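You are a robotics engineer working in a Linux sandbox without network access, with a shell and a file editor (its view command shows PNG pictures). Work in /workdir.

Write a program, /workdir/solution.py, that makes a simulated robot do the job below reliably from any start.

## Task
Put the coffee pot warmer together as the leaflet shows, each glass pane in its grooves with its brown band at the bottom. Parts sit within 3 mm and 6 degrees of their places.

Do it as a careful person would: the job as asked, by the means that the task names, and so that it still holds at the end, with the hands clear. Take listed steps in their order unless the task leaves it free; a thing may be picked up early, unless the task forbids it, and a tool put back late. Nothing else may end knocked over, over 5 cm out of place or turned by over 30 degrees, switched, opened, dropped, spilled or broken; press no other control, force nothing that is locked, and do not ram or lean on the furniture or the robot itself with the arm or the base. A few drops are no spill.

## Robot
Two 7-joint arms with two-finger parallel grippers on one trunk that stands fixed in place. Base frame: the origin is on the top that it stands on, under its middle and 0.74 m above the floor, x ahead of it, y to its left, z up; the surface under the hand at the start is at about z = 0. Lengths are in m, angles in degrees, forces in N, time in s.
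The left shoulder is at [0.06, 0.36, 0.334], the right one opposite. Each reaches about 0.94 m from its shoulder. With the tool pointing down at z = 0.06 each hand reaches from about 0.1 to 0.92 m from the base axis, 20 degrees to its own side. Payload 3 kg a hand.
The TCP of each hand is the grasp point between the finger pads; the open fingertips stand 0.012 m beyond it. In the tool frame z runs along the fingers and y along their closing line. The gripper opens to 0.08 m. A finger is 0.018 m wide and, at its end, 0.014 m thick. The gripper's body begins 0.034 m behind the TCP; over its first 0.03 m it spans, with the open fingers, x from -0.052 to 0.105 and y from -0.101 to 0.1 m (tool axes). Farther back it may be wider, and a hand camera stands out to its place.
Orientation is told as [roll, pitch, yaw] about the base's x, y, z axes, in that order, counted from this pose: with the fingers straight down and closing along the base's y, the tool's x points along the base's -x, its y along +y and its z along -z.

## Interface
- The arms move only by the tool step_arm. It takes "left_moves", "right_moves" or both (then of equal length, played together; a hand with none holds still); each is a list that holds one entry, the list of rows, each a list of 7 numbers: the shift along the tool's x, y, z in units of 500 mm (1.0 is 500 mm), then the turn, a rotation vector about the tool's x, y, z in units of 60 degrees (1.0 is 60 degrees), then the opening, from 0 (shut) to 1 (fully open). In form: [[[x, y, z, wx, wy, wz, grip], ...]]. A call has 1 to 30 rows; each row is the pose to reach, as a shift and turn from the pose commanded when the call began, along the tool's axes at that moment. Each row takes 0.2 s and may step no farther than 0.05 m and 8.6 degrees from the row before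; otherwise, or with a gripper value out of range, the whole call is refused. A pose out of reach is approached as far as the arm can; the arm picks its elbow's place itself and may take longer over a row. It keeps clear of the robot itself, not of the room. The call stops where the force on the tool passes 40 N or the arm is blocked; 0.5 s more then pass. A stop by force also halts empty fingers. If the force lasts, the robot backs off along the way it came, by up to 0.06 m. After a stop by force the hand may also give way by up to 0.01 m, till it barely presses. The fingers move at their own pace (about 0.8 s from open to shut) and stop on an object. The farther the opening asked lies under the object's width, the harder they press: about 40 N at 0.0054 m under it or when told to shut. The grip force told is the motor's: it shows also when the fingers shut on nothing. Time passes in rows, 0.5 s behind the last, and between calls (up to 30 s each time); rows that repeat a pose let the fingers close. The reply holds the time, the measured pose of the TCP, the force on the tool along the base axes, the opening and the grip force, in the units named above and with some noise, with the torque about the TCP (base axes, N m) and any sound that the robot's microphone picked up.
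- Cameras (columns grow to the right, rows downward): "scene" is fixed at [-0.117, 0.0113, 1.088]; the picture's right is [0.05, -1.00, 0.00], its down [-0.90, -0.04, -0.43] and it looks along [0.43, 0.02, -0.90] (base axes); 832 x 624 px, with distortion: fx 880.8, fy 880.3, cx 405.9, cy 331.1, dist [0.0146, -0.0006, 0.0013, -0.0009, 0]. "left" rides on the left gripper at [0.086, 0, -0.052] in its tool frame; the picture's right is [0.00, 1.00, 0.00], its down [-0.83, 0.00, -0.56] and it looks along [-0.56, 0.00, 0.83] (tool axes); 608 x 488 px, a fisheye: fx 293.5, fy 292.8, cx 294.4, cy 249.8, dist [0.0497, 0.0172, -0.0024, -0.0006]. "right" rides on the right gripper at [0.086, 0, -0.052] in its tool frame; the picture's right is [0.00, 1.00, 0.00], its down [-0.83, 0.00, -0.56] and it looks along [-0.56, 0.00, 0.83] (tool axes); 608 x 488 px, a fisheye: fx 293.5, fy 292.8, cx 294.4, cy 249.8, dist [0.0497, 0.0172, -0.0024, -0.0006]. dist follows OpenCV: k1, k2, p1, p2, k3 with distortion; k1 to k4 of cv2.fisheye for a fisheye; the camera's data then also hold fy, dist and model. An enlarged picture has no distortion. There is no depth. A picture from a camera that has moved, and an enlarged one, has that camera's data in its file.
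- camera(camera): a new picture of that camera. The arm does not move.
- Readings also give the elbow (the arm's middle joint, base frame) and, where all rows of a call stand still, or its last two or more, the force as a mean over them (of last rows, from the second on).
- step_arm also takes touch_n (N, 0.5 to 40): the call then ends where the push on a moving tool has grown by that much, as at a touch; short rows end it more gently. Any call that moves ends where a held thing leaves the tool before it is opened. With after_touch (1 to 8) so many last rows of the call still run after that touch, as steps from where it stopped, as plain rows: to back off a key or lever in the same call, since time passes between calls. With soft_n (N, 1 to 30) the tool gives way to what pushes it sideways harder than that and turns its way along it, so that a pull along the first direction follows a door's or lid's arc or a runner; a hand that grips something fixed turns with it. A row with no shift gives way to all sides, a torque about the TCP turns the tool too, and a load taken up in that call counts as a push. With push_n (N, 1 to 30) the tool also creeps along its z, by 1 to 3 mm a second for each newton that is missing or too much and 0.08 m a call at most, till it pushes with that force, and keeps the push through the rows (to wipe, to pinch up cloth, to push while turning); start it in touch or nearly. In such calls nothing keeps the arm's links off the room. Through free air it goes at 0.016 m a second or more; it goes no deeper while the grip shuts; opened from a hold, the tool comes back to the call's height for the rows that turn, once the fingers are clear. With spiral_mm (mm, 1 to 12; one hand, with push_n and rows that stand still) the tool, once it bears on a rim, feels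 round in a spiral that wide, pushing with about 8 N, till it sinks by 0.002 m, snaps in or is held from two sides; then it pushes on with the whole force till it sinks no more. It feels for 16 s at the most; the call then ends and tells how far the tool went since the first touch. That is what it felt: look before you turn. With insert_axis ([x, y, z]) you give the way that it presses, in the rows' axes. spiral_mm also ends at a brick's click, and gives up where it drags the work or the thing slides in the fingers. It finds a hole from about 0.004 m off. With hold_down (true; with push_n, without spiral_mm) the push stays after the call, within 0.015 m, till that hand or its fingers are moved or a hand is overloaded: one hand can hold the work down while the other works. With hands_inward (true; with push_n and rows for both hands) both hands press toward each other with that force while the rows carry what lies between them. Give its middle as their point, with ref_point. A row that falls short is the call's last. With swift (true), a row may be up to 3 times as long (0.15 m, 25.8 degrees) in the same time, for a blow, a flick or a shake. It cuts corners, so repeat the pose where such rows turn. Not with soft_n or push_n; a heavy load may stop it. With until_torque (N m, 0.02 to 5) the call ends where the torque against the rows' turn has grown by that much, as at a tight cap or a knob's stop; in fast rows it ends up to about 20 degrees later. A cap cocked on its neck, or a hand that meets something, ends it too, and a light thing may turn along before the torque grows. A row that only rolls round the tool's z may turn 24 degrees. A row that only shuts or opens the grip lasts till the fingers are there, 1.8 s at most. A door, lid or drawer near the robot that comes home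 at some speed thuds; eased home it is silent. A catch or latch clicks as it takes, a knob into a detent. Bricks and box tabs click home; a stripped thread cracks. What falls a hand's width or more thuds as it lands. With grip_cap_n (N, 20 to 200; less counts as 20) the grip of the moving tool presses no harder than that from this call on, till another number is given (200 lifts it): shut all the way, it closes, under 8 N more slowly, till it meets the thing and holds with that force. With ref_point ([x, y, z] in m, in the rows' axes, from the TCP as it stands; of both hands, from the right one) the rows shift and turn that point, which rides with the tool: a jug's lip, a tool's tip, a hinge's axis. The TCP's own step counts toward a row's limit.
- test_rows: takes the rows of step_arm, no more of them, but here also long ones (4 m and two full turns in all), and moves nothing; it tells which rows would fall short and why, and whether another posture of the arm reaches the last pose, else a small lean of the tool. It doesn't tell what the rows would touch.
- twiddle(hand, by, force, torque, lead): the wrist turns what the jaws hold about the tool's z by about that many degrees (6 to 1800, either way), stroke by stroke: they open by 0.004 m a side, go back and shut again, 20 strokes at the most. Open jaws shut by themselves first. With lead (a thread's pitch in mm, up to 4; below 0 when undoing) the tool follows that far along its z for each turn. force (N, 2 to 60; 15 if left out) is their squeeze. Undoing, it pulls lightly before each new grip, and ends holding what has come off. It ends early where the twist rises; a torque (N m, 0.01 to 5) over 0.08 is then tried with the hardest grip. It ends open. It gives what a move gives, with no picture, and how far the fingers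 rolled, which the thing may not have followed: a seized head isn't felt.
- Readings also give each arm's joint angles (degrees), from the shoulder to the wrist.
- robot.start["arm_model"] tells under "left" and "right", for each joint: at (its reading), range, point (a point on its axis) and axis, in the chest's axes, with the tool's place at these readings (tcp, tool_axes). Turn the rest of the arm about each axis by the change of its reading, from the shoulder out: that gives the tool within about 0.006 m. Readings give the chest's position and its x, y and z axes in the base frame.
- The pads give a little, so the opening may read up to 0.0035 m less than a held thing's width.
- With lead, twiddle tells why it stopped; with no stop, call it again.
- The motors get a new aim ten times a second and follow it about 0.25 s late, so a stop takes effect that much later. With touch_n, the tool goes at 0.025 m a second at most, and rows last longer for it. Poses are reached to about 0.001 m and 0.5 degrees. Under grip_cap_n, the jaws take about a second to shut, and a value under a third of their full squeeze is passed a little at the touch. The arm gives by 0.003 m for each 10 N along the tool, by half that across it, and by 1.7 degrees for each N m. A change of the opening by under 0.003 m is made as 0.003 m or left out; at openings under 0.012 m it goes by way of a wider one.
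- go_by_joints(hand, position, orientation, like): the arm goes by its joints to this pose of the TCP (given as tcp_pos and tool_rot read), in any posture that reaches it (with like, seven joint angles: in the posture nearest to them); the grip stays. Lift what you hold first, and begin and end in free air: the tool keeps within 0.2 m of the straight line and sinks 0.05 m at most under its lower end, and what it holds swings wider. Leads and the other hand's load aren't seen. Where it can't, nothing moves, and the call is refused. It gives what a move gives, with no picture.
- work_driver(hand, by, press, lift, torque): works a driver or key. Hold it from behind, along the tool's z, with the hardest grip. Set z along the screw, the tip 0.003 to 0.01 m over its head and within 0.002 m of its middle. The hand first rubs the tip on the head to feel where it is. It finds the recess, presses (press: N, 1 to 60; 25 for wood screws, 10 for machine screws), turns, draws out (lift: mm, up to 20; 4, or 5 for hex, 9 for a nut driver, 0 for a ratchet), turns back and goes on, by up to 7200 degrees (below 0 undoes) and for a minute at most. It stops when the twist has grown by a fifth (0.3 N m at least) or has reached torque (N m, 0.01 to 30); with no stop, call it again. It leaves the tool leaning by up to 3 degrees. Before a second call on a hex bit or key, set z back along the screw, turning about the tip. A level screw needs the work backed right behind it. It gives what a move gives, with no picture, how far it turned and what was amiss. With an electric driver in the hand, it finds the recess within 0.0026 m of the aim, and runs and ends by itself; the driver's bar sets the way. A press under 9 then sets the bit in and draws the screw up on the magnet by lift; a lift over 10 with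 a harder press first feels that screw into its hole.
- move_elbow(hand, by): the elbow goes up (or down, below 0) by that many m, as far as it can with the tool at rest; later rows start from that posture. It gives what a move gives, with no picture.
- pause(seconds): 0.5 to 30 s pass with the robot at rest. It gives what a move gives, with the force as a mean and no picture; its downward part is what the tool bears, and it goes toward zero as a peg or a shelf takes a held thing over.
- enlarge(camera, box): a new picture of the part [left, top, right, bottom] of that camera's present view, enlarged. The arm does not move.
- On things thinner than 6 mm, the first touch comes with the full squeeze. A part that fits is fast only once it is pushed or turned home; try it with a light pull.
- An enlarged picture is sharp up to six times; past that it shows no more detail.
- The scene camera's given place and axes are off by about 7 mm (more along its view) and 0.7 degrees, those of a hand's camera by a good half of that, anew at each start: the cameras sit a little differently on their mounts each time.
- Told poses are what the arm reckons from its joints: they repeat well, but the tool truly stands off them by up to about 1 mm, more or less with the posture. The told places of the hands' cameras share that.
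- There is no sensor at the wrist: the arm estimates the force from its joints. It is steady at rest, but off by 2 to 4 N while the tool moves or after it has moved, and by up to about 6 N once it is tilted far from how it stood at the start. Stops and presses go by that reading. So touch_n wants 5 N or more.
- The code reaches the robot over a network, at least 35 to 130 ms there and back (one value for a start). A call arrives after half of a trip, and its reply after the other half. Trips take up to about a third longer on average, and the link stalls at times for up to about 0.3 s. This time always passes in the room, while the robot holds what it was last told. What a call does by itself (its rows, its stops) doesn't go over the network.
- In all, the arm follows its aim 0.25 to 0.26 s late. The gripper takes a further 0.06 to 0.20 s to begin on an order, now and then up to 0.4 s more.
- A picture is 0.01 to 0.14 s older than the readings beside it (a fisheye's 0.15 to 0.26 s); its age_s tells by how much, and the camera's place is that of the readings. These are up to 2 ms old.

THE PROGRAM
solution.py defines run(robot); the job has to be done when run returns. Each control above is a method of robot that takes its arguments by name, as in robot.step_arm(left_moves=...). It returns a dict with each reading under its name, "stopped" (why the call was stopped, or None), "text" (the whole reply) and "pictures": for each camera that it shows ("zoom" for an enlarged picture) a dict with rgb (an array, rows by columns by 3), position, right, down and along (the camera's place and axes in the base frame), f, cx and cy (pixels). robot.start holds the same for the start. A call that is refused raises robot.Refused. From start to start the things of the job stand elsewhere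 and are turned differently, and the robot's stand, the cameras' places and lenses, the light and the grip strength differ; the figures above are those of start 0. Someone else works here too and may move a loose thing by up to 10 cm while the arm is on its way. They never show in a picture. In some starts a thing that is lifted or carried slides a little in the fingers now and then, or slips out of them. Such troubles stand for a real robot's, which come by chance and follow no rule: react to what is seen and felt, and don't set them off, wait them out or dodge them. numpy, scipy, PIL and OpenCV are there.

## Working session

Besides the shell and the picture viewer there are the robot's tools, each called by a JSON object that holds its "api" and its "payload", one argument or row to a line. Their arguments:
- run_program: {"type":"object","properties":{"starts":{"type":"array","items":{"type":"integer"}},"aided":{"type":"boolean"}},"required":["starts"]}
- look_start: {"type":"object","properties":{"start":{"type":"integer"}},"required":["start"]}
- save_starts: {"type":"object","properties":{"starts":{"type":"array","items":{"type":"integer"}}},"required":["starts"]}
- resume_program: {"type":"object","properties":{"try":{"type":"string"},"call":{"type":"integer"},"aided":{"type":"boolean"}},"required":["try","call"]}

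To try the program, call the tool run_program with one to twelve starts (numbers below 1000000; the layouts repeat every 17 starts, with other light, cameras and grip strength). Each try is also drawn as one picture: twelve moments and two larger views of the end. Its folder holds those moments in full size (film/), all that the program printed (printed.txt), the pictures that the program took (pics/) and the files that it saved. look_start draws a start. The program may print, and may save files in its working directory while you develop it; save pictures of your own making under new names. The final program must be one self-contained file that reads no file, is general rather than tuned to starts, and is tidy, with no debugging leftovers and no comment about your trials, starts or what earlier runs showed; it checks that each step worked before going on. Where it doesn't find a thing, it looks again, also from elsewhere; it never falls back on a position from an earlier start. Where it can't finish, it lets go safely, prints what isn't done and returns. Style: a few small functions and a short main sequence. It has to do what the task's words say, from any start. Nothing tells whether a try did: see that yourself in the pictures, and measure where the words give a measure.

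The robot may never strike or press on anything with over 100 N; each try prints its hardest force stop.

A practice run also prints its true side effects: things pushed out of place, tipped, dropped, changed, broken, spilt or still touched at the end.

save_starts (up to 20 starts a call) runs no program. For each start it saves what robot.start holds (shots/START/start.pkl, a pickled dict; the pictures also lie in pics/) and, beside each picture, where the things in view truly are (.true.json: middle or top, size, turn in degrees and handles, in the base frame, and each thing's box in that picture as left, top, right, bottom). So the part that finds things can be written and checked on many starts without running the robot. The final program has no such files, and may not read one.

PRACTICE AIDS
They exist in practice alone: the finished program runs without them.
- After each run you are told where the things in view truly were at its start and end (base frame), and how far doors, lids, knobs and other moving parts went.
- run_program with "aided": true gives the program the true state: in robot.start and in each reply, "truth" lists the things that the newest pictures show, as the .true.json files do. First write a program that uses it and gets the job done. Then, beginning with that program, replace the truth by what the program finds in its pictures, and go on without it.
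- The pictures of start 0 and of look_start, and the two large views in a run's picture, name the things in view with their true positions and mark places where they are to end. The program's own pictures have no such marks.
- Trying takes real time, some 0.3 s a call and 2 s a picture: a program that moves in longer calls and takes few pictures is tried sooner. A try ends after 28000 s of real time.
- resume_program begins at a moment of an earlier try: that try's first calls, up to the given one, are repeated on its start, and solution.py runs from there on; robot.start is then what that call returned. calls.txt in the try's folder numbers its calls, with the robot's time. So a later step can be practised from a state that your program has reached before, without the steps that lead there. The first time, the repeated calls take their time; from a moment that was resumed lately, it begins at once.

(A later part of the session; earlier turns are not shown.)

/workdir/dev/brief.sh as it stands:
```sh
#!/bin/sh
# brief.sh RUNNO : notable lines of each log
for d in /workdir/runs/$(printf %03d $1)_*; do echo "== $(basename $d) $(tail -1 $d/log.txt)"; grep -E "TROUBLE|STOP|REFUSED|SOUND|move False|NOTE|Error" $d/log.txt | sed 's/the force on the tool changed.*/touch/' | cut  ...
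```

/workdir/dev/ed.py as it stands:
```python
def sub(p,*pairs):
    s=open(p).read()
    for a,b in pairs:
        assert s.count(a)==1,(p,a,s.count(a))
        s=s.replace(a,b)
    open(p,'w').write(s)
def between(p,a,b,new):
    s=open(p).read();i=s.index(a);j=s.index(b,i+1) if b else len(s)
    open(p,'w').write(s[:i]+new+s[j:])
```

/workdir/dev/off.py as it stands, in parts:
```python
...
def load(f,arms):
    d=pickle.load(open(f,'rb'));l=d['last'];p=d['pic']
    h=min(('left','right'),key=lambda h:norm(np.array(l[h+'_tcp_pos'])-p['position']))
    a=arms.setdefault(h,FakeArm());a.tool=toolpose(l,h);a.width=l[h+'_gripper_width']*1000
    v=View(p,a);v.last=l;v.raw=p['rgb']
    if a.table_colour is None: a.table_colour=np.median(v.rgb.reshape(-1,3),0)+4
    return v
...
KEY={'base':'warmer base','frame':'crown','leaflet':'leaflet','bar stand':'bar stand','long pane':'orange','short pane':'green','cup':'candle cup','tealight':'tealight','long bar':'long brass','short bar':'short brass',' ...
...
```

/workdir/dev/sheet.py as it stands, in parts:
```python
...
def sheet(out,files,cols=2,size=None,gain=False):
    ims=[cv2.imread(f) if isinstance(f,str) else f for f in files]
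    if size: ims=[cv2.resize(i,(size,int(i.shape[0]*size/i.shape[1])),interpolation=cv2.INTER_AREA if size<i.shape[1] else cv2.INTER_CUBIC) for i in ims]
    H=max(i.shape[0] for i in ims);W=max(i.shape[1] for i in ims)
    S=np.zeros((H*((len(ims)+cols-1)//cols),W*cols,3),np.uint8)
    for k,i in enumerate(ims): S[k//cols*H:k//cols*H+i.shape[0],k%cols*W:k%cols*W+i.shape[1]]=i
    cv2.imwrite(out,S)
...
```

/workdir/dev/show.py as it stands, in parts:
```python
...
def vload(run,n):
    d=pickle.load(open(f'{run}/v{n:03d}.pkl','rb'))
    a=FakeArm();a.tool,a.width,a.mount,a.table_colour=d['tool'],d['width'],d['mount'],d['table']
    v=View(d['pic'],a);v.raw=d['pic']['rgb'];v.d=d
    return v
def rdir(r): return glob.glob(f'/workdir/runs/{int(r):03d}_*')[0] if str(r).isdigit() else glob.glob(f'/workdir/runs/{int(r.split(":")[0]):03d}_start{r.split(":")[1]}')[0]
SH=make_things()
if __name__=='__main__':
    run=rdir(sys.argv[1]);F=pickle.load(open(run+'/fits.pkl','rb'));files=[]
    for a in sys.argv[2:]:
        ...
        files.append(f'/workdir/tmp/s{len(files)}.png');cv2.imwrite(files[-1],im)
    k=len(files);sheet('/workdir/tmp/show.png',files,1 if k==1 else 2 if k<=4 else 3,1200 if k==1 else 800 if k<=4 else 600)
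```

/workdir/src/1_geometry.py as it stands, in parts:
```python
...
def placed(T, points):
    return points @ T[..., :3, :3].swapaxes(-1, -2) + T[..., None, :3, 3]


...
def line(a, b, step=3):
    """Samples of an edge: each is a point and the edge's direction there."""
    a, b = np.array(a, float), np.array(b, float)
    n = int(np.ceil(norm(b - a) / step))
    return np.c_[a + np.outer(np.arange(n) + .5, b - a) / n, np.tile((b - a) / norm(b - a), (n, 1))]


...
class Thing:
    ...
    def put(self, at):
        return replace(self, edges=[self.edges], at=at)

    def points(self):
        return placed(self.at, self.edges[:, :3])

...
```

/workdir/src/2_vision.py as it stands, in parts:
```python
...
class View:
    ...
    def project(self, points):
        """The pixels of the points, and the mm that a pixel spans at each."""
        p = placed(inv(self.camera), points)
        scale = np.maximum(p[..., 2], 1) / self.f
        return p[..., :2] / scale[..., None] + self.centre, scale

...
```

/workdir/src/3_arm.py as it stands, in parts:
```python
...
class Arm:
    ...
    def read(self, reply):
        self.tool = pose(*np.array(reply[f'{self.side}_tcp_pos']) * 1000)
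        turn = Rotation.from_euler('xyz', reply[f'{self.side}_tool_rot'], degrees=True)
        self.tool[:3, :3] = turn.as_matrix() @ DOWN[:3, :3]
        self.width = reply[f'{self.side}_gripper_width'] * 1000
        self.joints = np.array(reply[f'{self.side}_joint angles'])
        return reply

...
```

```bash
cd /workdir
dev/brief.sh 13 135 16 | grep -v "aside.*False"
```

```text
== 013_start0 [567s c396] real 936s cpu 79s
[127s c58] NOTE moved brass candle cup [157. 165.   6.] [ 0.  0. 16.] tilt 0 yaw -114.0
[176s c90] NOTE moved white tealight [169.  -2.   8.] [ 0.  0. 16.] tilt 0 yaw 174.0
[223s c123] NOTE moved short glass chimney [263. 312.  23.] [ 0.  0. 16.] tilt 0 yaw -156.0
[269s c159] NOTE not still held long pane 1 v31
[269s c159] NOTE retry long pane 1
[273s c162] NOTE hold long pane 1 v32 [ 2.26  0.48 -1.4   0.04 -0.93 -0.2 ]
[282s c169] STOP step_arm stopped in row 4 (right hand): touch
[282s c169]     move False z144.5 off[ 0.99  1.61 -0.02] goal[ 0.99  1.61 62.88] F[0.6, 2.1, -1.6] w3.6 q[ 24.4  -5.5  34.2 157.2   5.9
[282s c170] NOTE retry long pane 1
[287s c173] NOTE hold long pane 1 v34 [-0.91 -0.09 -0.56  0.04  2.31 -0.13]
[294s c180] STOP step_arm stopped in row 3 (right hand): touch
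[294s c180]     move False z145.0 off[0.38 0.7  0.09] goal[ 0.38  0.7  62.79] F[0.7, 0.4, 0.0] w3.4 q[ 26.1  -6.4  32.6 158.7   9.7  25
[295s c181] NOTE retry long pane 1
[308s c191] STOP step_arm stopped in row 3 (right hand): touch
[308s c191]     move False z145.3 off[0.26 1.47 0.07] goal[ 0.26  1.47 63.17] F[1.7, 1.3, 2.6] w3.4 q[ 26.7  -6.7  32.3 159.2   9.6  24
[308s c192] NOTE retry long pane 1
== 013_start1 [799s c473] real 1249s cpu 175s
[122s c54] TROUBLE the chimney is no longer where it was
[191s c80] TROUBLE the chimney is no longer where it was
[269s c112] NOTE moved short glass chimney [106. -18.  23.] [ 0.  0. 16.] tilt 0 yaw 33.0
[286s c124] NOTE aside chimney True
[313s c138] NOTE moved long brass grate bar [230. -73.   9.] [ 0.  0. 16.] tilt 0 yaw -85.0
[332s c150] NOTE aside long bar True
[338s c152] NOTE moved leaflet [613. -31. 133.] [ 61. -52.   0.] tilt 0 yaw -92.0
[338s c152] STOP go_by_joints stopped (right hand): the arm was blocked; the commanded pose is now the measured one | []
[364s c165] NOTE moved brass candle cup [ 177. -123.    6.] [ 0.  1. 16.] tilt 0 yaw 169.0
[402s c194] NOTE moved white tealight [480. 245.   8.] [ 0.  0. 16.] tilt 0 yaw -81.0
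[448s c226] NOTE moved short glass chimney [164. 120.  23.] [ 1.  0. 16.] tilt 0 yaw -12.0
[459s c233] NOTE not still held chimney v46
[459s c233] NOTE retry chimney
[470s c240] NOTE not still held chimney v48
[470s c240] NOTE retry chimney
[480s c247] NOTE not still held chimney v50
== 013_start2 [874s c367] real 1875s cpu 870s
[130s c58] NOTE moved brass candle cup [290. 287.   6.] [ 0.  0. 16.] tilt 0 yaw -101.0
[132s c59] STOP step_arm stopped in row 6 (right hand): the held thing left the tool; the commanded pose is now the measured one | []
[132s c59]     move False z133.3 off[0.8  0.18 0.22] goal[ -5.35 209.62  -1.8 ] F[0.0, 0.6, 1.8] w0.0 q[ 21.5  33.3  45.4 116.  -34.3  
[132s c59] TROUBLE the cup slipped out of the fingers
[206s c89] NOTE retry cup
[271s c118] NOTE moved white tealight [ 78. 149.   8.] [ 0. -1. 16.] tilt 0 yaw 104.0
[335s c147] NOTE moved short glass chimney [158. 174.  23.] [ 1. -1. 16.] tilt 0 yaw -162.0
[413s c180] NOTE hold long pane 1 v36 [-0.21  0.12 -8.64  0.27 -1.61 -0.32]
[416s c184] NOTE not still held long pane 1 v37
[416s c184] NOTE retry long pane 1
[421s c187] NOTE hold long pane 1 v38 [ 0.02  0.1  -6.11  0.11  2.69  0.03]
== 013_start3 [676s c448] real 1098s cpu 84s
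[130s c58] NOTE moved long brass grate bar [132. -49.   9.] [-1. -1. 16.] tilt 0 yaw 44.0
[136s c61] NOTE hold long bar v15 [ 2.8   0.   -4.19 -0.52 -2.11  0.12]
[149s c70] NOTE aside long bar True
[177s c84] NOTE moved brass candle cup [475. -28.   6.] [ 0.  1. 17.] tilt 0 yaw -157.0
[228s c115] NOTE moved white tealight [ 85. 103.   8.] [ 1.  0. 16.] tilt 0 yaw -38.0
[237s c119] NOTE hold tealight v24 [ 0.53  0.24 -0.78 -0.12  1.8   0.  ]
[268s c145] NOTE moved short glass chimney [275. 256.  23.] [ 0.  0. 16.] tilt 0 yaw 28.0
[318s c180] NOTE hold long pane 1 v34 [-0.69 -0.85 -3.21 -0.11 -0.76 -0.14]
[322s c184] NOTE not still held long pane 1 v35
[322s c184] NOTE retry long pane 1
[331s c191] NOTE not still held long pane 1 v37
[331s c191] NOTE retry long pane 1
[371s c223] NOTE hold long pane 2 v43 [ 0.01  0.15 -2.98 -0.12  0.53 -0.29]
[376s c227] NOTE not still held long pane 2 v44
[376s c227] NOTE retry long pane 2
[380s c230] NOTE hold long pane 2 v45 [-0.25  0.23  1.94 -0.03 -0.53 -0.02]
== 013_start4 [960s c483] real 1632s cpu 431s
[121s c56] NOTE moved brass candle cup [116. -34.   6.] [-1.  0. 16.] tilt 0 yaw 146.0
[185s c84] NOTE moved white tealight [494.  83.   8.] [ 0.  1. 16.] tilt 0 yaw -170.0
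[263s c115] NOTE moved short glass chimney [315. 189.  23.] [ 1.  0. 17.] tilt 0 yaw 5.0
[276s c122] NOTE not still held chimney v26
[276s c122] NOTE retry chimney
[552s c248] NOTE not still held short pane 2 v48
[552s c248] NOTE retry short pane 2
[560s c255] NOTE not still held short pane 2 v50
[560s c255] NOTE retry short pane 2
== 013_start5 [716s c446] real 1134s cpu 133s
[144s c63] NOTE moved long brass grate bar [ 45. -99.   9.] [ 0.  0. 16.] tilt 0 yaw 2.0
[150s c66] NOTE hold long bar v16 [ 1.1  -0.31 -0.89 -0.03 -4.09  0.13]
[163s c75] NOTE aside long bar True
[188s c89] NOTE moved brass candle cup [178.  72.   7.] [ 0.  0. 16.] tilt 0 yaw -21.0
[233s c120] NOTE moved white tealight [486. 248.   8.] [ 0. -1. 16.] tilt 0 yaw 105.0
[280s c152] NOTE moved short glass chimney [277. 177.  23.] [ 0.  0. 16.] tilt 0 yaw -145.0
[301s c170] TROUBLE the long pane 1 cannot be reached
[417s c220] NOTE not still held long pane 1 v43
[417s c220] NOTE retry long pane 1
[425s c227] NOTE not still held long pane 1 v45
[425s c227] NOTE retry long pane 1
[469s c263] NOTE not still held long pane 2 v52
[469s c263] NOTE retry long pane 2
[477s c270] NOTE not still held long pane 2 v54
[477s c270] NOTE retry long pane 2
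== 013_start6 [1094s c2362] real 4220s cpu 639s
[129s c58] NOTE moved brass candle cup [292. 417.   6.] [ 0. -1. 17.] tilt 0 yaw -54.0
[173s c88] NOTE moved white tealight [451. -38.   8.] [ 0. -1. 17.] tilt 0 yaw -156.0
[186s c95] NOTE not still held tealight v21
[186s c95] NOTE retry tealight
[190s c98] NOTE hold tealight v22 [-1.14  0.24  1.38  0.14 -1.19  0.  ]
[228s c125] NOTE moved short glass chimney [478. 323.  23.] [ 0.  0. 16.] tilt 0 yaw 179.0
[279s c164] NOTE not still held long pane 1 v33
[279s c164] NOTE retry long pane 1
[287s c171] NOTE not still held long pane 1 v35
[287s c171] NOTE retry long pane 1
[295s c178] NOTE not still held long pane 1 v37
[295s c178] NOTE retry long pane 1
[385s c750] TROUBLE the short pane 2 cannot be reached
== 013_start7 [612s c281] real 980s cpu 249s
[129s c58] NOTE moved brass candle cup [432.  75.   6.] [ 0. -1. 17.] tilt 0 yaw -64.0
[176s c99] NOTE moved white tealight [206. 369.   8.] [ 0.  0. 16.] tilt 0 yaw -15.0
[198s c111] NOTE aside tealight True
[275s c157] NOTE moved short glass chimney [379. 404.  23.] [-1.  0. 16.] tilt 0 yaw 63.0
[277s c158] STOP step_arm stopped in row 5 (right hand): the held thing left the tool; the commanded pose is now the measured one | []
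[277s c158]     move False z160.4 off[-0.79  0.1  -0.62] goal[ 61.26 315.9    0.15] F[0.3, -1.6, -1.6] w0.0 q[  47.9   60.4   33.3   60
[277s c158] TROUBLE the chimney slipped out of the fingers
[390s c200] TROUBLE not found: chimney
[501s c240] TROUBLE not found: chimney
[603s c280] TROUBLE not found: chimney
```

```bash
cd /workdir && grep -E "v3[0-9] .*long pane 1" runs/013_start0/log.txt | cut -c1-130; grep -E " v[0-9]+ .*long pane 1" runs/013_start1/log.txt | cut -c1-130 | head -9;  grep -E " v[0-9]+ .*short pane 2" runs/013_start4/log.txt | cut -c1-130 | head -9; export OMP_NUM_THREADS=1; python - <<'E'
import sys; sys.argv=['x']; __name__='m'
exec(open('dev/show.py').read())
ims=[]
for r,n in (('13:0',30),('13:0',31),('13:0',32),('13:4',47),('13:4',48),('13:2',36),('13:2',38),('13:5',43)):
    run=rdir(r);F=pickle.load(open(run+'/fits.pkl','rb'));v=vload(run,n)
    f=[f for f in F if f[0]==n and 'pane' in f[1]][-1];t=SH[f[1]].put(f[3])
    uv=v.project(t.points())[0];c=uv.mean(0);y0=int(max(uv[:,1].min()-25,0));x0=int(c[0]-45)
    crop=v.raw[y0:int(uv[:,1].max()+15),x0:x0+90,::-1];z=2.3;im=cv2.resize(crop,None,fx=z,fy=z,interpolation=cv2.INTER_CUBIC)
    x,zz=t.edges[:,0].max(),68
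    for a,b in ((x,0),(-x,0),(x,68),(-x,68)):
        p=(v.project(placed(t.at,np.array([[a,0,b]])))[0][0]-(x0,y0)+.5)*z
        cv2.line(im,(int(p[0]+40),int(p[1])),(int(p[0]+70),int(p[1])),(0,255,0) if b else (0,0,255),1)
    cv2.putText(im,f'{r} v{n}',(5,18),0,.6,(0,255,255),1);ims.append(im)
sheet('tmp/show.png',ims,8)
E
```

```text
[265s c155]   v30 settle long pane 1 0.75 d[-0.02  0.37 -0.1  -0.13  0.06 -0.24] err[ 0.4  0.1 -0.3] tilt0
[269s c159]   v31 fit long pane 1 0.72 d[-1.37  0.04  0.95  0.    0.47 -0.  ] err[-0.2 -1.1  0.3] tilt0
[273s c162]   v32 settle long pane 1 0.73 d[ 2.26  0.48 -1.4   0.04 -0.93 -0.2 ] err[-0.7  1.5 -1.5] tilt0
[277s c166]   v33 fit long pane 1 0.76 d[-0.22  0.06  0.14  0.24  0.16 -0.  ] err[-0.4  1.1 -1.2] tilt1
[287s c173]   v34 settle long pane 1 0.80 d[-0.91 -0.09 -0.56  0.04  2.31 -0.13] err[-0.5  2.7 -2.4] tilt4
[291s c177]   v35 fit long pane 1 0.71 d[-0.1   0.27  0.3   0.12 -0.03 -0.  ] err[-0.3  3.1 -1.7] tilt1
[299s c184]   v36 settle long pane 1 0.80 d[-0.79 -0.06 -0.04  0.    0.5   0.08] err[-0.3  2.8 -2.1] tilt2
[304s c188]   v37 fit long pane 1 0.73 d[-0.32  0.31  0.05  0.18  0.11 -0.  ] err[-0.4  2.4 -2. ] tilt1
[312s c195]   v38 settle long pane 1 0.77 d[-3.69 -0.16  1.69  0.01  1.34  0.1 ] err[ 0.2  0.1 -0.1] tilt2
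[317s c199]   v39 fit long pane 1 0.71 d[-0.03  0.14 -0.16  0.07 -0.13 -0.  ] err[-0.6 -0.5 -0.2] tilt0
[508s c269]   v54 settle long pane 1 0.74 d[-0.03  2.25  0.28  0.27  0.03  0.21] err[-0.6 -0.6  0.3] tilt0
[512s c272]   v55 settle long pane 1 0.87 d[ 0.49 -0.54 -0.14 -0.29 -0.05 -0.12] err[-0.4 -0.1  0.2] tilt0
[521s c279]   v56 settle long pane 1 0.87 d[ 0.09 -0.1   0.36 -0.28 -0.03  0.18] err[ 0.2 -0.8  0.2] tilt0
[525s c283]   v57 fit long pane 1 0.83 d[-1.06 -0.03  0.34  0.07  0.4   0.  ] err[ 0.1 -1.6  1. ] tilt0
[529s c286]   v58 settle long pane 1 0.87 d[ 0.52 -0.12 -0.47  0.07 -0.08  0.09] err[ 0.1  0.2 -0.3] tilt1
[534s c290]   v59 fit long pane 1 0.83 d[-1.74  0.45  1.37  0.05  0.47 -0.  ] err[-0.3 -1.3  0.8] tilt0
[538s c293]   v60 settle long pane 1 0.86 d[-0.57  0.13  0.23 -0.1   0.1  -0.07] err[0.1 0.  0.3] tilt0
[542s c297]   v61 fit long pane 1 0.84 d[-1.46  0.16  0.7   0.13  0.46  0.  ] err[-0.1 -1.9  1.5] tilt0
[546s c300]   v62 settle long pane 1 0.86 d[ 0.05 -0.18  0.31  0.06  0.05  0.02] err[-0.1 -0.8  0. ] tilt0
[534s c234]   v45 settle short pane 2 0.53 d[-2.32 -1.53  0.1   0.07 -0.01 -0.39] err[-1.1  0.8  0.1] tilt0
[538s c237]   v46 settle short pane 2 0.74 d[ 0.2   0.38  0.13  0.16 -0.06  0.58] err[-0.8  0.7  0.2] tilt0
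[547s c244]   v47 settle short pane 2 0.83 d[ 0.22  0.6  -0.28  0.06  0.07  0.  ] err[ 0.   1.1 -0.2] tilt0
[552s c248]   v48 fit short pane 2 0.80 d[-1.14 -0.06  0.8   0.05  0.33 -0.  ] err[-0.9  0.5  0.8] tilt0
[556s c251]   v49 settle short pane 2 0.83 d[ 0.1   0.05  0.34 -0.01  0.05  0.01] err[-0.1  0.3  0.4] tilt0
[560s c255]   v50 fit short pane 2 0.81 d[-1.22 -0.43  0.47 -0.02  0.28 -0.  ] err[-1.   0.5 -0.1] tilt0
[564s c258]   v51 settle short pane 2 0.84 d[ 0.07 -0.21 -0.16 -0.05 -0.09 -0.04] err[0.6 0.2 0. ] tilt0
[568s c262]   v52 fit short pane 2 0.80 d[-1.11  0.08  0.59  0.03  0.3  -0.  ] err[-0.5  0.9 -0. ] tilt0
[573s c265]   v53 settle short pane 2 0.85 d[ 0.01  0.19 -0.01 -0.02  0.06  0.03] err[-0.2  0.7  0.2] tilt0
```

View /workdir/tmp/show.png

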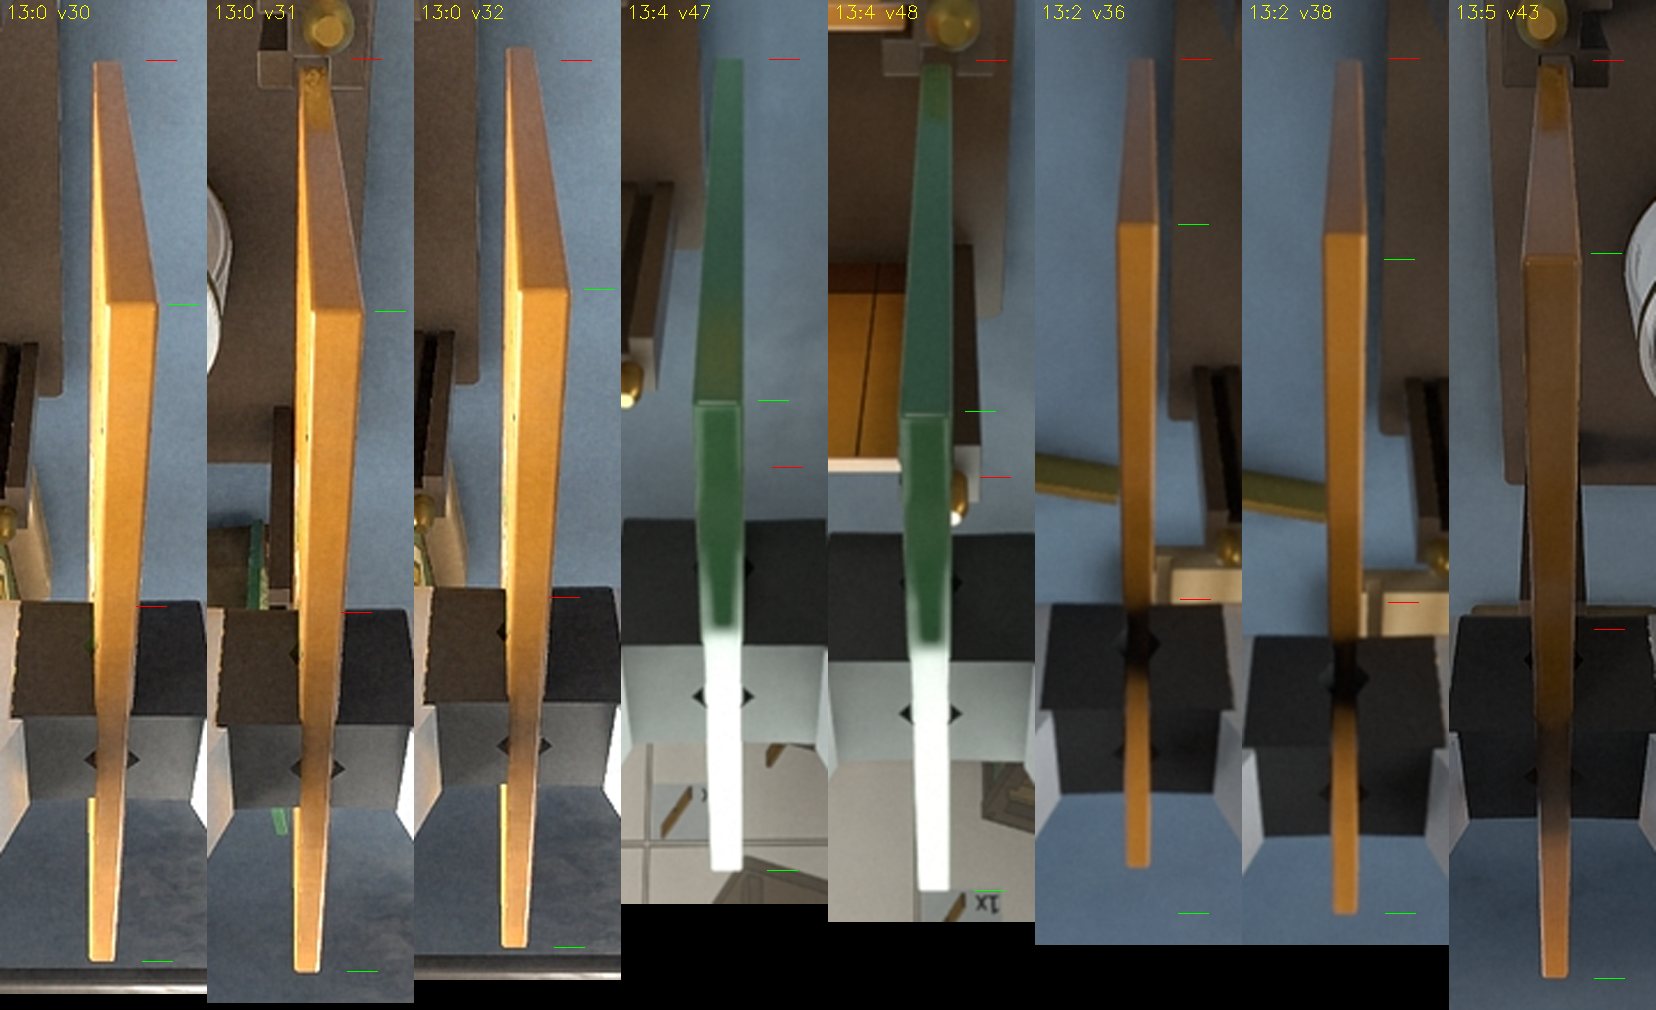

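```bash
cd /workdir && cat > dev/holds.py <<'E'
"""true in-hand offsets of the held part (from truth) vs my fit, for aided runs"""
import sys; A=sys.argv[1:]; sys.argv=['x']; __name__='m'
exec(open('/workdir/dev/show.py').read())
def held_views(run):
    F=pickle.load(open(run+'/fits.pkl','rb'))
    for f in F:
        if f[1]!='base' and not f[5]:
            d=pickle.load(open(f'{run}/v{f[0]:03d}.pkl','rb'))
            if d['truth'] is None: continue
            t=SH[f[1]];c=[o for o in d['truth'] if KEY[f[1].rstrip(' 12')] in o['name']]
            if not c: continue
            o=min(c,key=lambda o:norm(np.array(o['centre'])*1000-d['tool'][:3,3]))
            yield f,d,o
if __name__=='m' and A:
  for r in A:
    for run in sorted(glob.glob(f'/workdir/runs/{int(r):03d}_*')):
        last=None;s=''
        for f,d,o in held_views(run):
            p=placed(inv(d['tool']),np.array([o['centre']])*1000)[0]
            if last is None or last[0]!=f[1]: s+=f"\n  {f[1]}:"
            elif norm(p-last[1])<1.8: continue
            s+=f" v{f[0]}({p[0]:.0f},{p[2]:.0f},t{o['tilt']})";last=f[1],p
        print(os.path.basename(run),s.replace('\n','').replace(' pane ','').replace('long','L').replace('short','S'))
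E
export OMP_NUM_THREADS=1; python dev/holds.py 13; grep -E "c(5[6-9]|15[5-8])\]" runs/013_start2/log.txt runs/013_start7/log.txt | grep -E "grip|TOOK" | cut -c1-170; grep -B6 -A3 "leaflet \[" runs/013_start1/log.txt | cut -c1-170
```

```text
013_start0   cup: v15(-0,12,t0)  tealight: v20(-1,13,t0)  chimney: v25(-1,17,t1)  L1: v30(0,29,t0)  L2: v43(-1,30,t0)  S1: v48(-1,29,t0)  S2: v53(1,28,t0)  frame: v58(0,7,t0)  L bar: v63(21,4,t1)  S bar: v68(20,5,t0)
013_start1   chimney: v27(-12,16,t0)  L bar: v31(38,4,t0)  cup: v35(-0,12,t1)  tealight: v40(-0,13,t1)  chimney: v45(-0,17,t1)  L1: v56(-1,29,t0) v72(-0,39,t0) v83(-0,30,t0) v92(0,32,t0)
013_start2   cup: v21(-2,13,t0)  tealight: v26(1,13,t0)  chimney: v31(0,17,t1)  L1: v36(-1,45,t0)  L2: v43(-0,30,t0)  S1: v48(1,29,t0)  S2: v55(0,29,t1)  frame: v60(-1,6,t0)
013_start3   L bar: v15(37,15,t0)  cup: v19(-2,11,t0)  tealight: v24(0,13,t0)  chimney: v29(1,17,t1)  L1: v34(0,29,t0)  L2: v43(0,28,t0)  S1: v64(1,28,t0)  S2: v69(0,28,t0)  frame: v74(-19,12,t0)  L bar: v79(1,5,t0)  S bar: v84(20,6,t0)
013_start4   cup: v15(3,13,t1)  tealight: v20(1,13,t1)  chimney: v25(-1,17,t0)  L1: v32(-1,28,t0)  L2: v37(-0,29,t0)  S1: v42(-1,29,t0)  S2: v47(-0,29,t0) v75(0,32,t0)
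013_start5   L bar: v16(27,31,t4)  cup: v20(-2,12,t0)  tealight: v25(-1,15,t0)  chimney: v30(-2,17,t1)  L1: v42(-0,29,t0)  L2: v51(-1,28,t0) v54(-1,34,t1)  S1: v60(0,28,t0)  S2: v65(1,29,t0)  frame: v70(-0,12,t1)  L bar: v75(1,5,t0)  S bar: v80(19,5,t0)
013_start6   cup: v15(-2,13,t1)  tealight: v20(2,10,t0)  chimney: v27(1,16,t1)  L1: v32(-0,29,t0)  L2: v43(-0,29,t0)  S1: v48(1,28,t0)
013_start7   cup: v15(1,11,t0)  tealight: v20(4,16,t0) v24(0,14,t0)
runs/013_start2/log.txt:[129s c57] grip right 0 -> 44.6 F40.8 at[289.  287.7  17. ]
runs/013_start2/log.txt:[130s c58] TOOK cup ('right', np.float64(9.5), 0, array([ 0. ,  0. , 17.3,  0. , -0. ,  0. ]))
runs/013_start7/log.txt:[128s c57] grip right 0 -> 45.1 F26.0 at[432.9  74.6  17.9]
runs/013_start7/log.txt:[129s c58] TOOK cup ('right', np.float64(6.8), 0, array([ 0. ,  0. , 17.3,  0. , -0. ,  0. ]))
runs/013_start7/log.txt:[274s c156] grip right 0 -> 51.9 F25.9 at[378.5 404.4  41. ]
runs/013_start7/log.txt:[275s c157] TOOK chimney ('right', np.float64(8.3), 0, array([ 0.62,  0.  , 41.61,  0.  , 12.  ,  0.  ]))
[320s c141]   v31 settle long bar 0.77 d[-0.   -0.39  0.15 -0.67 -0.55  0.14] err[ 0.4 -0.6 -1.7] tilt0
[326s c143]     move True z14.0 off[0.35 0.47 0.31] goal F[0.8, 0.3, -0.1] w4.7
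[328s c145] grip right 18 -> 17.7 F0.1 at[353.2 360.5  13.9]
[331s c148] elbow [ 58.4  64.3  16.   58.6 -16.1  58.7  74.2]
[332s c150]   v32 settle long bar 0.77 d[-1.08  0.45 -0.35  0.04  0.    0.04] err[-1.1 -0.6 -0.3] tilt0
[332s c150] NOTE aside long bar True
[338s c152] NOTE moved leaflet [613. -31. 133.] [ 61. -52.   0.] tilt 0 yaw -92.0
[338s c152] STOP go_by_joints stopped (right hand): the arm was blocked; the commanded pose is now the measured one | []
[354s c158]   v33 settle cup 0.79 d[-1.02  0.6   0.93 -0.07  0.05 -0.  ] err[ 0.8 -0.4  0.9] tilt0
[359s c161]   v34 settle cup 0.78 d[-0.23  0.01  0.09 -0.07  0.03 -0.  ] err[ 0.6 -0.4  1. ] tilt0
```

```bash
cd /workdir && ls runs/013_start7/film runs/013_start7/pics | head -30 | tr '\n' ' '; grep -E "cup" runs/013_start2/log.txt | sed -n '5,12p' | cut -c1-140; export OMP_NUM_THREADS=1; python - <<'E'
import sys; sys.argv=['x']; __name__='m'
exec(open('dev/show.py').read())
import re
for r in ('13:7',):
    run=rdir(r);L=open(run+'/log.txt').read();i=L.index('slipped');n=int(re.findall(r' v(\d+) ',L[:i])[-1])
    print(n);ims=[vload(run,k).raw[...,::-1] for k in (n,n+1,n+2,n+9)]
    print([o for o in vload(run,n+1).d['truth'] if 'chim' in o['name']])
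sheet('tmp/show.png',ims,2,700)
E
```

```text
runs/013_start7/film: 00_0s.png 01_23s.png 02_49s.png 03_109s.png 04_135s.png 05_170s.png 06_205s.png 07_258s.png 08_304s.png 09_410s.png 10_500s.png 11_612s.png  runs/013_start7/pics: 000_left.json 000_left.png 000_right.json 000_right.png 000_scene.json 000_scene.png 008_zoom.json 008_zoom.png 015_zoom.json 015_zoom.png 019_zoom.json 019_zoom.png 024_zoom.json 024_zoom.png 028_zoom.json [130s c58] TOOK cup ('right', np.float64(9.5), 0, array([ 0. ,  0. , 17.3,  0. , -0. ,  0. ]))
[132s c59] TROUBLE the cup slipped out of the fingers
[159s c78]   search cup 0.71 at[305.18 220.8    0.04  -0.  ] err[-0.8 -0.2  0. ] tilt0
[196s c82]   v19 settle cup 0.76 d[ 0.06  0.48 -0.08  0.05  0.   -0.  ] err[-0.8  0.3 -0. ] tilt0
[200s c85]   v20 settle cup 0.68 d[-0.08  0.25  0.06  0.06  0.01 -0.  ] err[-0.8  0.5  0. ] tilt0
[206s c89] TOOK cup ('right', np.float64(11.6), 0, array([ 0.62,  0.  , 18.91,  0.  , 12.  ,  0.  ]))
[206s c89] NOTE retry cup
[210s c92]   v21 settle cup 0.72 d[-0.33 -0.35  0.17 -0.17  0.02 -0.  ] err[0.3 0.1 0.1] tilt0
28
[{'name': 'short glass chimney', 'centre': [0.446, 0.369, 0.027], 'size': [0.053, 0.053, 0.046], 'yaw': 62.0, 'tilt': 90, 'foot_top_z': [0.0, 0.054]}]
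```

View /workdir/tmp/show.png

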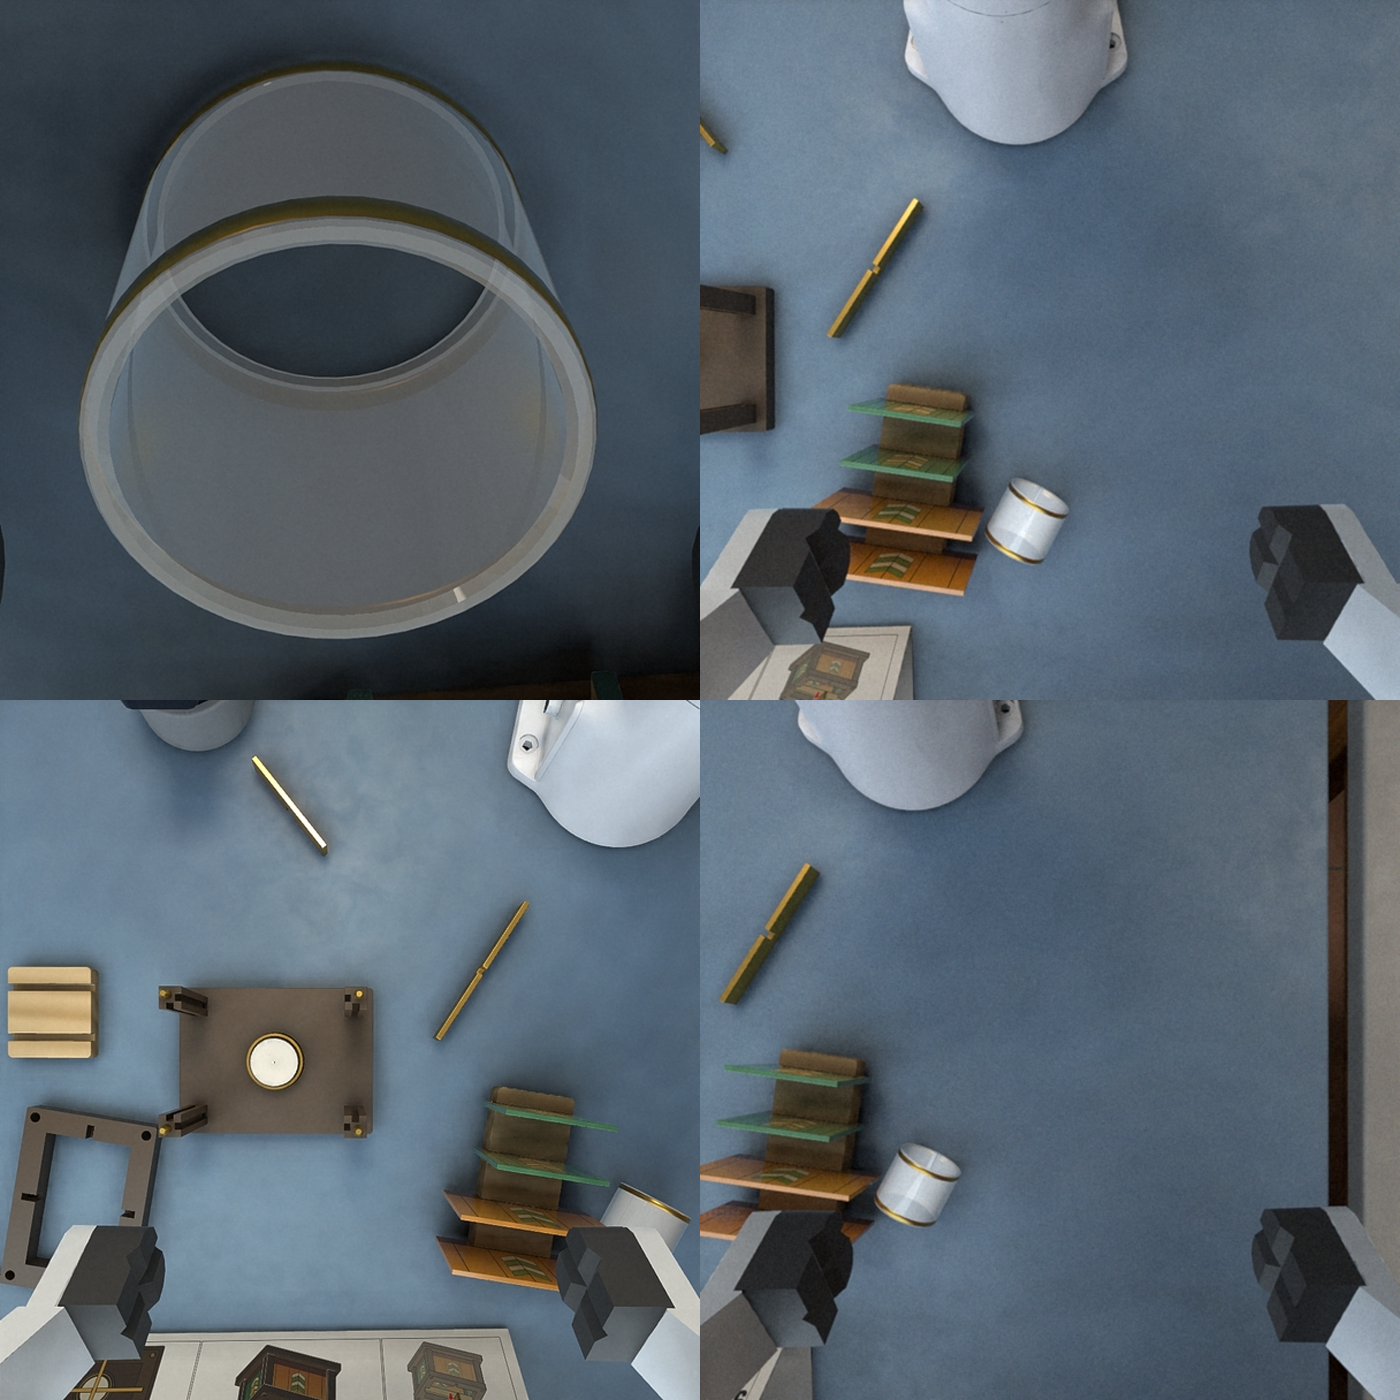

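```bash
cd /workdir
for s in 5 6 2; do echo == $s; awk '/TROUBLE.*cannot/{exit} {print}' runs/013_start$s/log.txt | tac | awk '/FITTED/{exit} {print}' | grep "test:" | sed -E 's/^.*test: //; s/short by.*//; s/fall short: row ([0-9]+)[0-9, ]*/\1 /; s/row [0-9]+: //' | sort | uniq -c | sort -rn | head -6; done; grep -B3 "TROUBLE the long pane 1 cannot" runs/013_start5/log.txt | cut -c1-220; grep -E "v1[34] |v19 |v2[0] |search chim" runs/013_start1/log.txt | cut -c1-130;  grep -E " v4[5-9] .*chim| v5[0-3] .*chim" runs/013_start1/log.txt | cut -c1-130; export OMP_NUM_THREADS=1; python dev/show.py 13:1 13 14 45 46
```

```text
== 5
== 6
    354 right hand would 11 (the arm would meet the robot's body; 
     96 right hand would 10 (the arm would meet the other arm; 
     46 right hand would 9 (the arm would meet the other arm; 
== 2
[301s c170] TOOK long pane 1 None
[301s c170] TOOK long pane 1 None
[301s c170] NOTE aside long pane 1 False
[301s c170] TROUBLE the long pane 1 cannot be reached
[73s c45]   search chimney 0.71 at[108.3  -18.64   0.03   0.  ] err[2.3 0.3 0. ] tilt0
[117s c51]   v13 settle chimney 0.51 d[-1.31  0.07  0.1   0.01  0.46 -0.  ] err[1.1 0.4 0.1] tilt0
[122s c54]   v14 settle chimney 0.39 d[-0.86  0.04 -0.4  -0.01  0.03  0.  ] err[ 0.3  0.4 -0.3] tilt0
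[149s c73]   search chimney 0.71 at[107.96 -18.71   0.03   0.  ] err[1.9 0.3 0. ] tilt0
[187s c77]   v19 settle chimney 0.52 d[-1.01  0.36  0.28 -0.01  0.48 -0.  ] err[1.1 0.6 0.3] tilt0
[191s c80]   v20 settle chimney 0.39 d[-0.7  -0.26 -0.66  0.04 -0.01  0.  ] err[ 0.4  0.3 -0.3] tilt0
[218s c99]   search chimney 0.70 at[106.87 -19.45   0.08  -0.  ] err[ 0.9 -0.4  0.1] tilt0
[452s c229]   v45 settle chimney 0.54 d[ 1.2  -0.12 -1.16  0.04 -0.45  0.  ] err[ 1.  -0.3 -1.6] tilt1
[459s c233]   v46 fit chimney 0.71 d[-1.45 -0.24  0.42  0.04  0.65 -0.  ] err[-0.6 -0.2 -1. ] tilt1
[463s c236]   v47 settle chimney 0.57 d[-0.74 -0.12  0.14  0.11  0.31 -0.  ] err[ 0.1 -0.2 -1.3] tilt1
[470s c240]   v48 fit chimney 0.69 d[-0.75  0.04  0.29  0.    0.39 -0.  ] err[-0.1  0.  -0.7] tilt1
[474s c243]   v49 settle chimney 0.57 d[-0.28  0.07  0.21 -0.01 -0.02 -0.  ] err[ 0.2  0.3 -0.5] tilt1
[480s c247]   v50 fit chimney 0.70 d[-0.76 -0.28  0.04 -0.01  0.44  0.  ] err[-0.4  0.1 -0.7] tilt1
[485s c250]   v51 settle chimney 0.58 d[-0.17 -0.07  0.19  0.07  0.07 -0.  ] err[-0.1 -0.5 -0.7] tilt1
[491s c254]   v52 fit chimney 0.70 d[-0.52  0.06  0.16 -0.04  0.35  0.  ] err[-0.7 -0.7 -0.4] tilt1
[502s c265]   v53 fit chimney 0.51 d[-0.49 -0.11 -0.77  0.18 -0.02  0.  ] err[ 0.8 -0.3 -0.5] tilt0
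```

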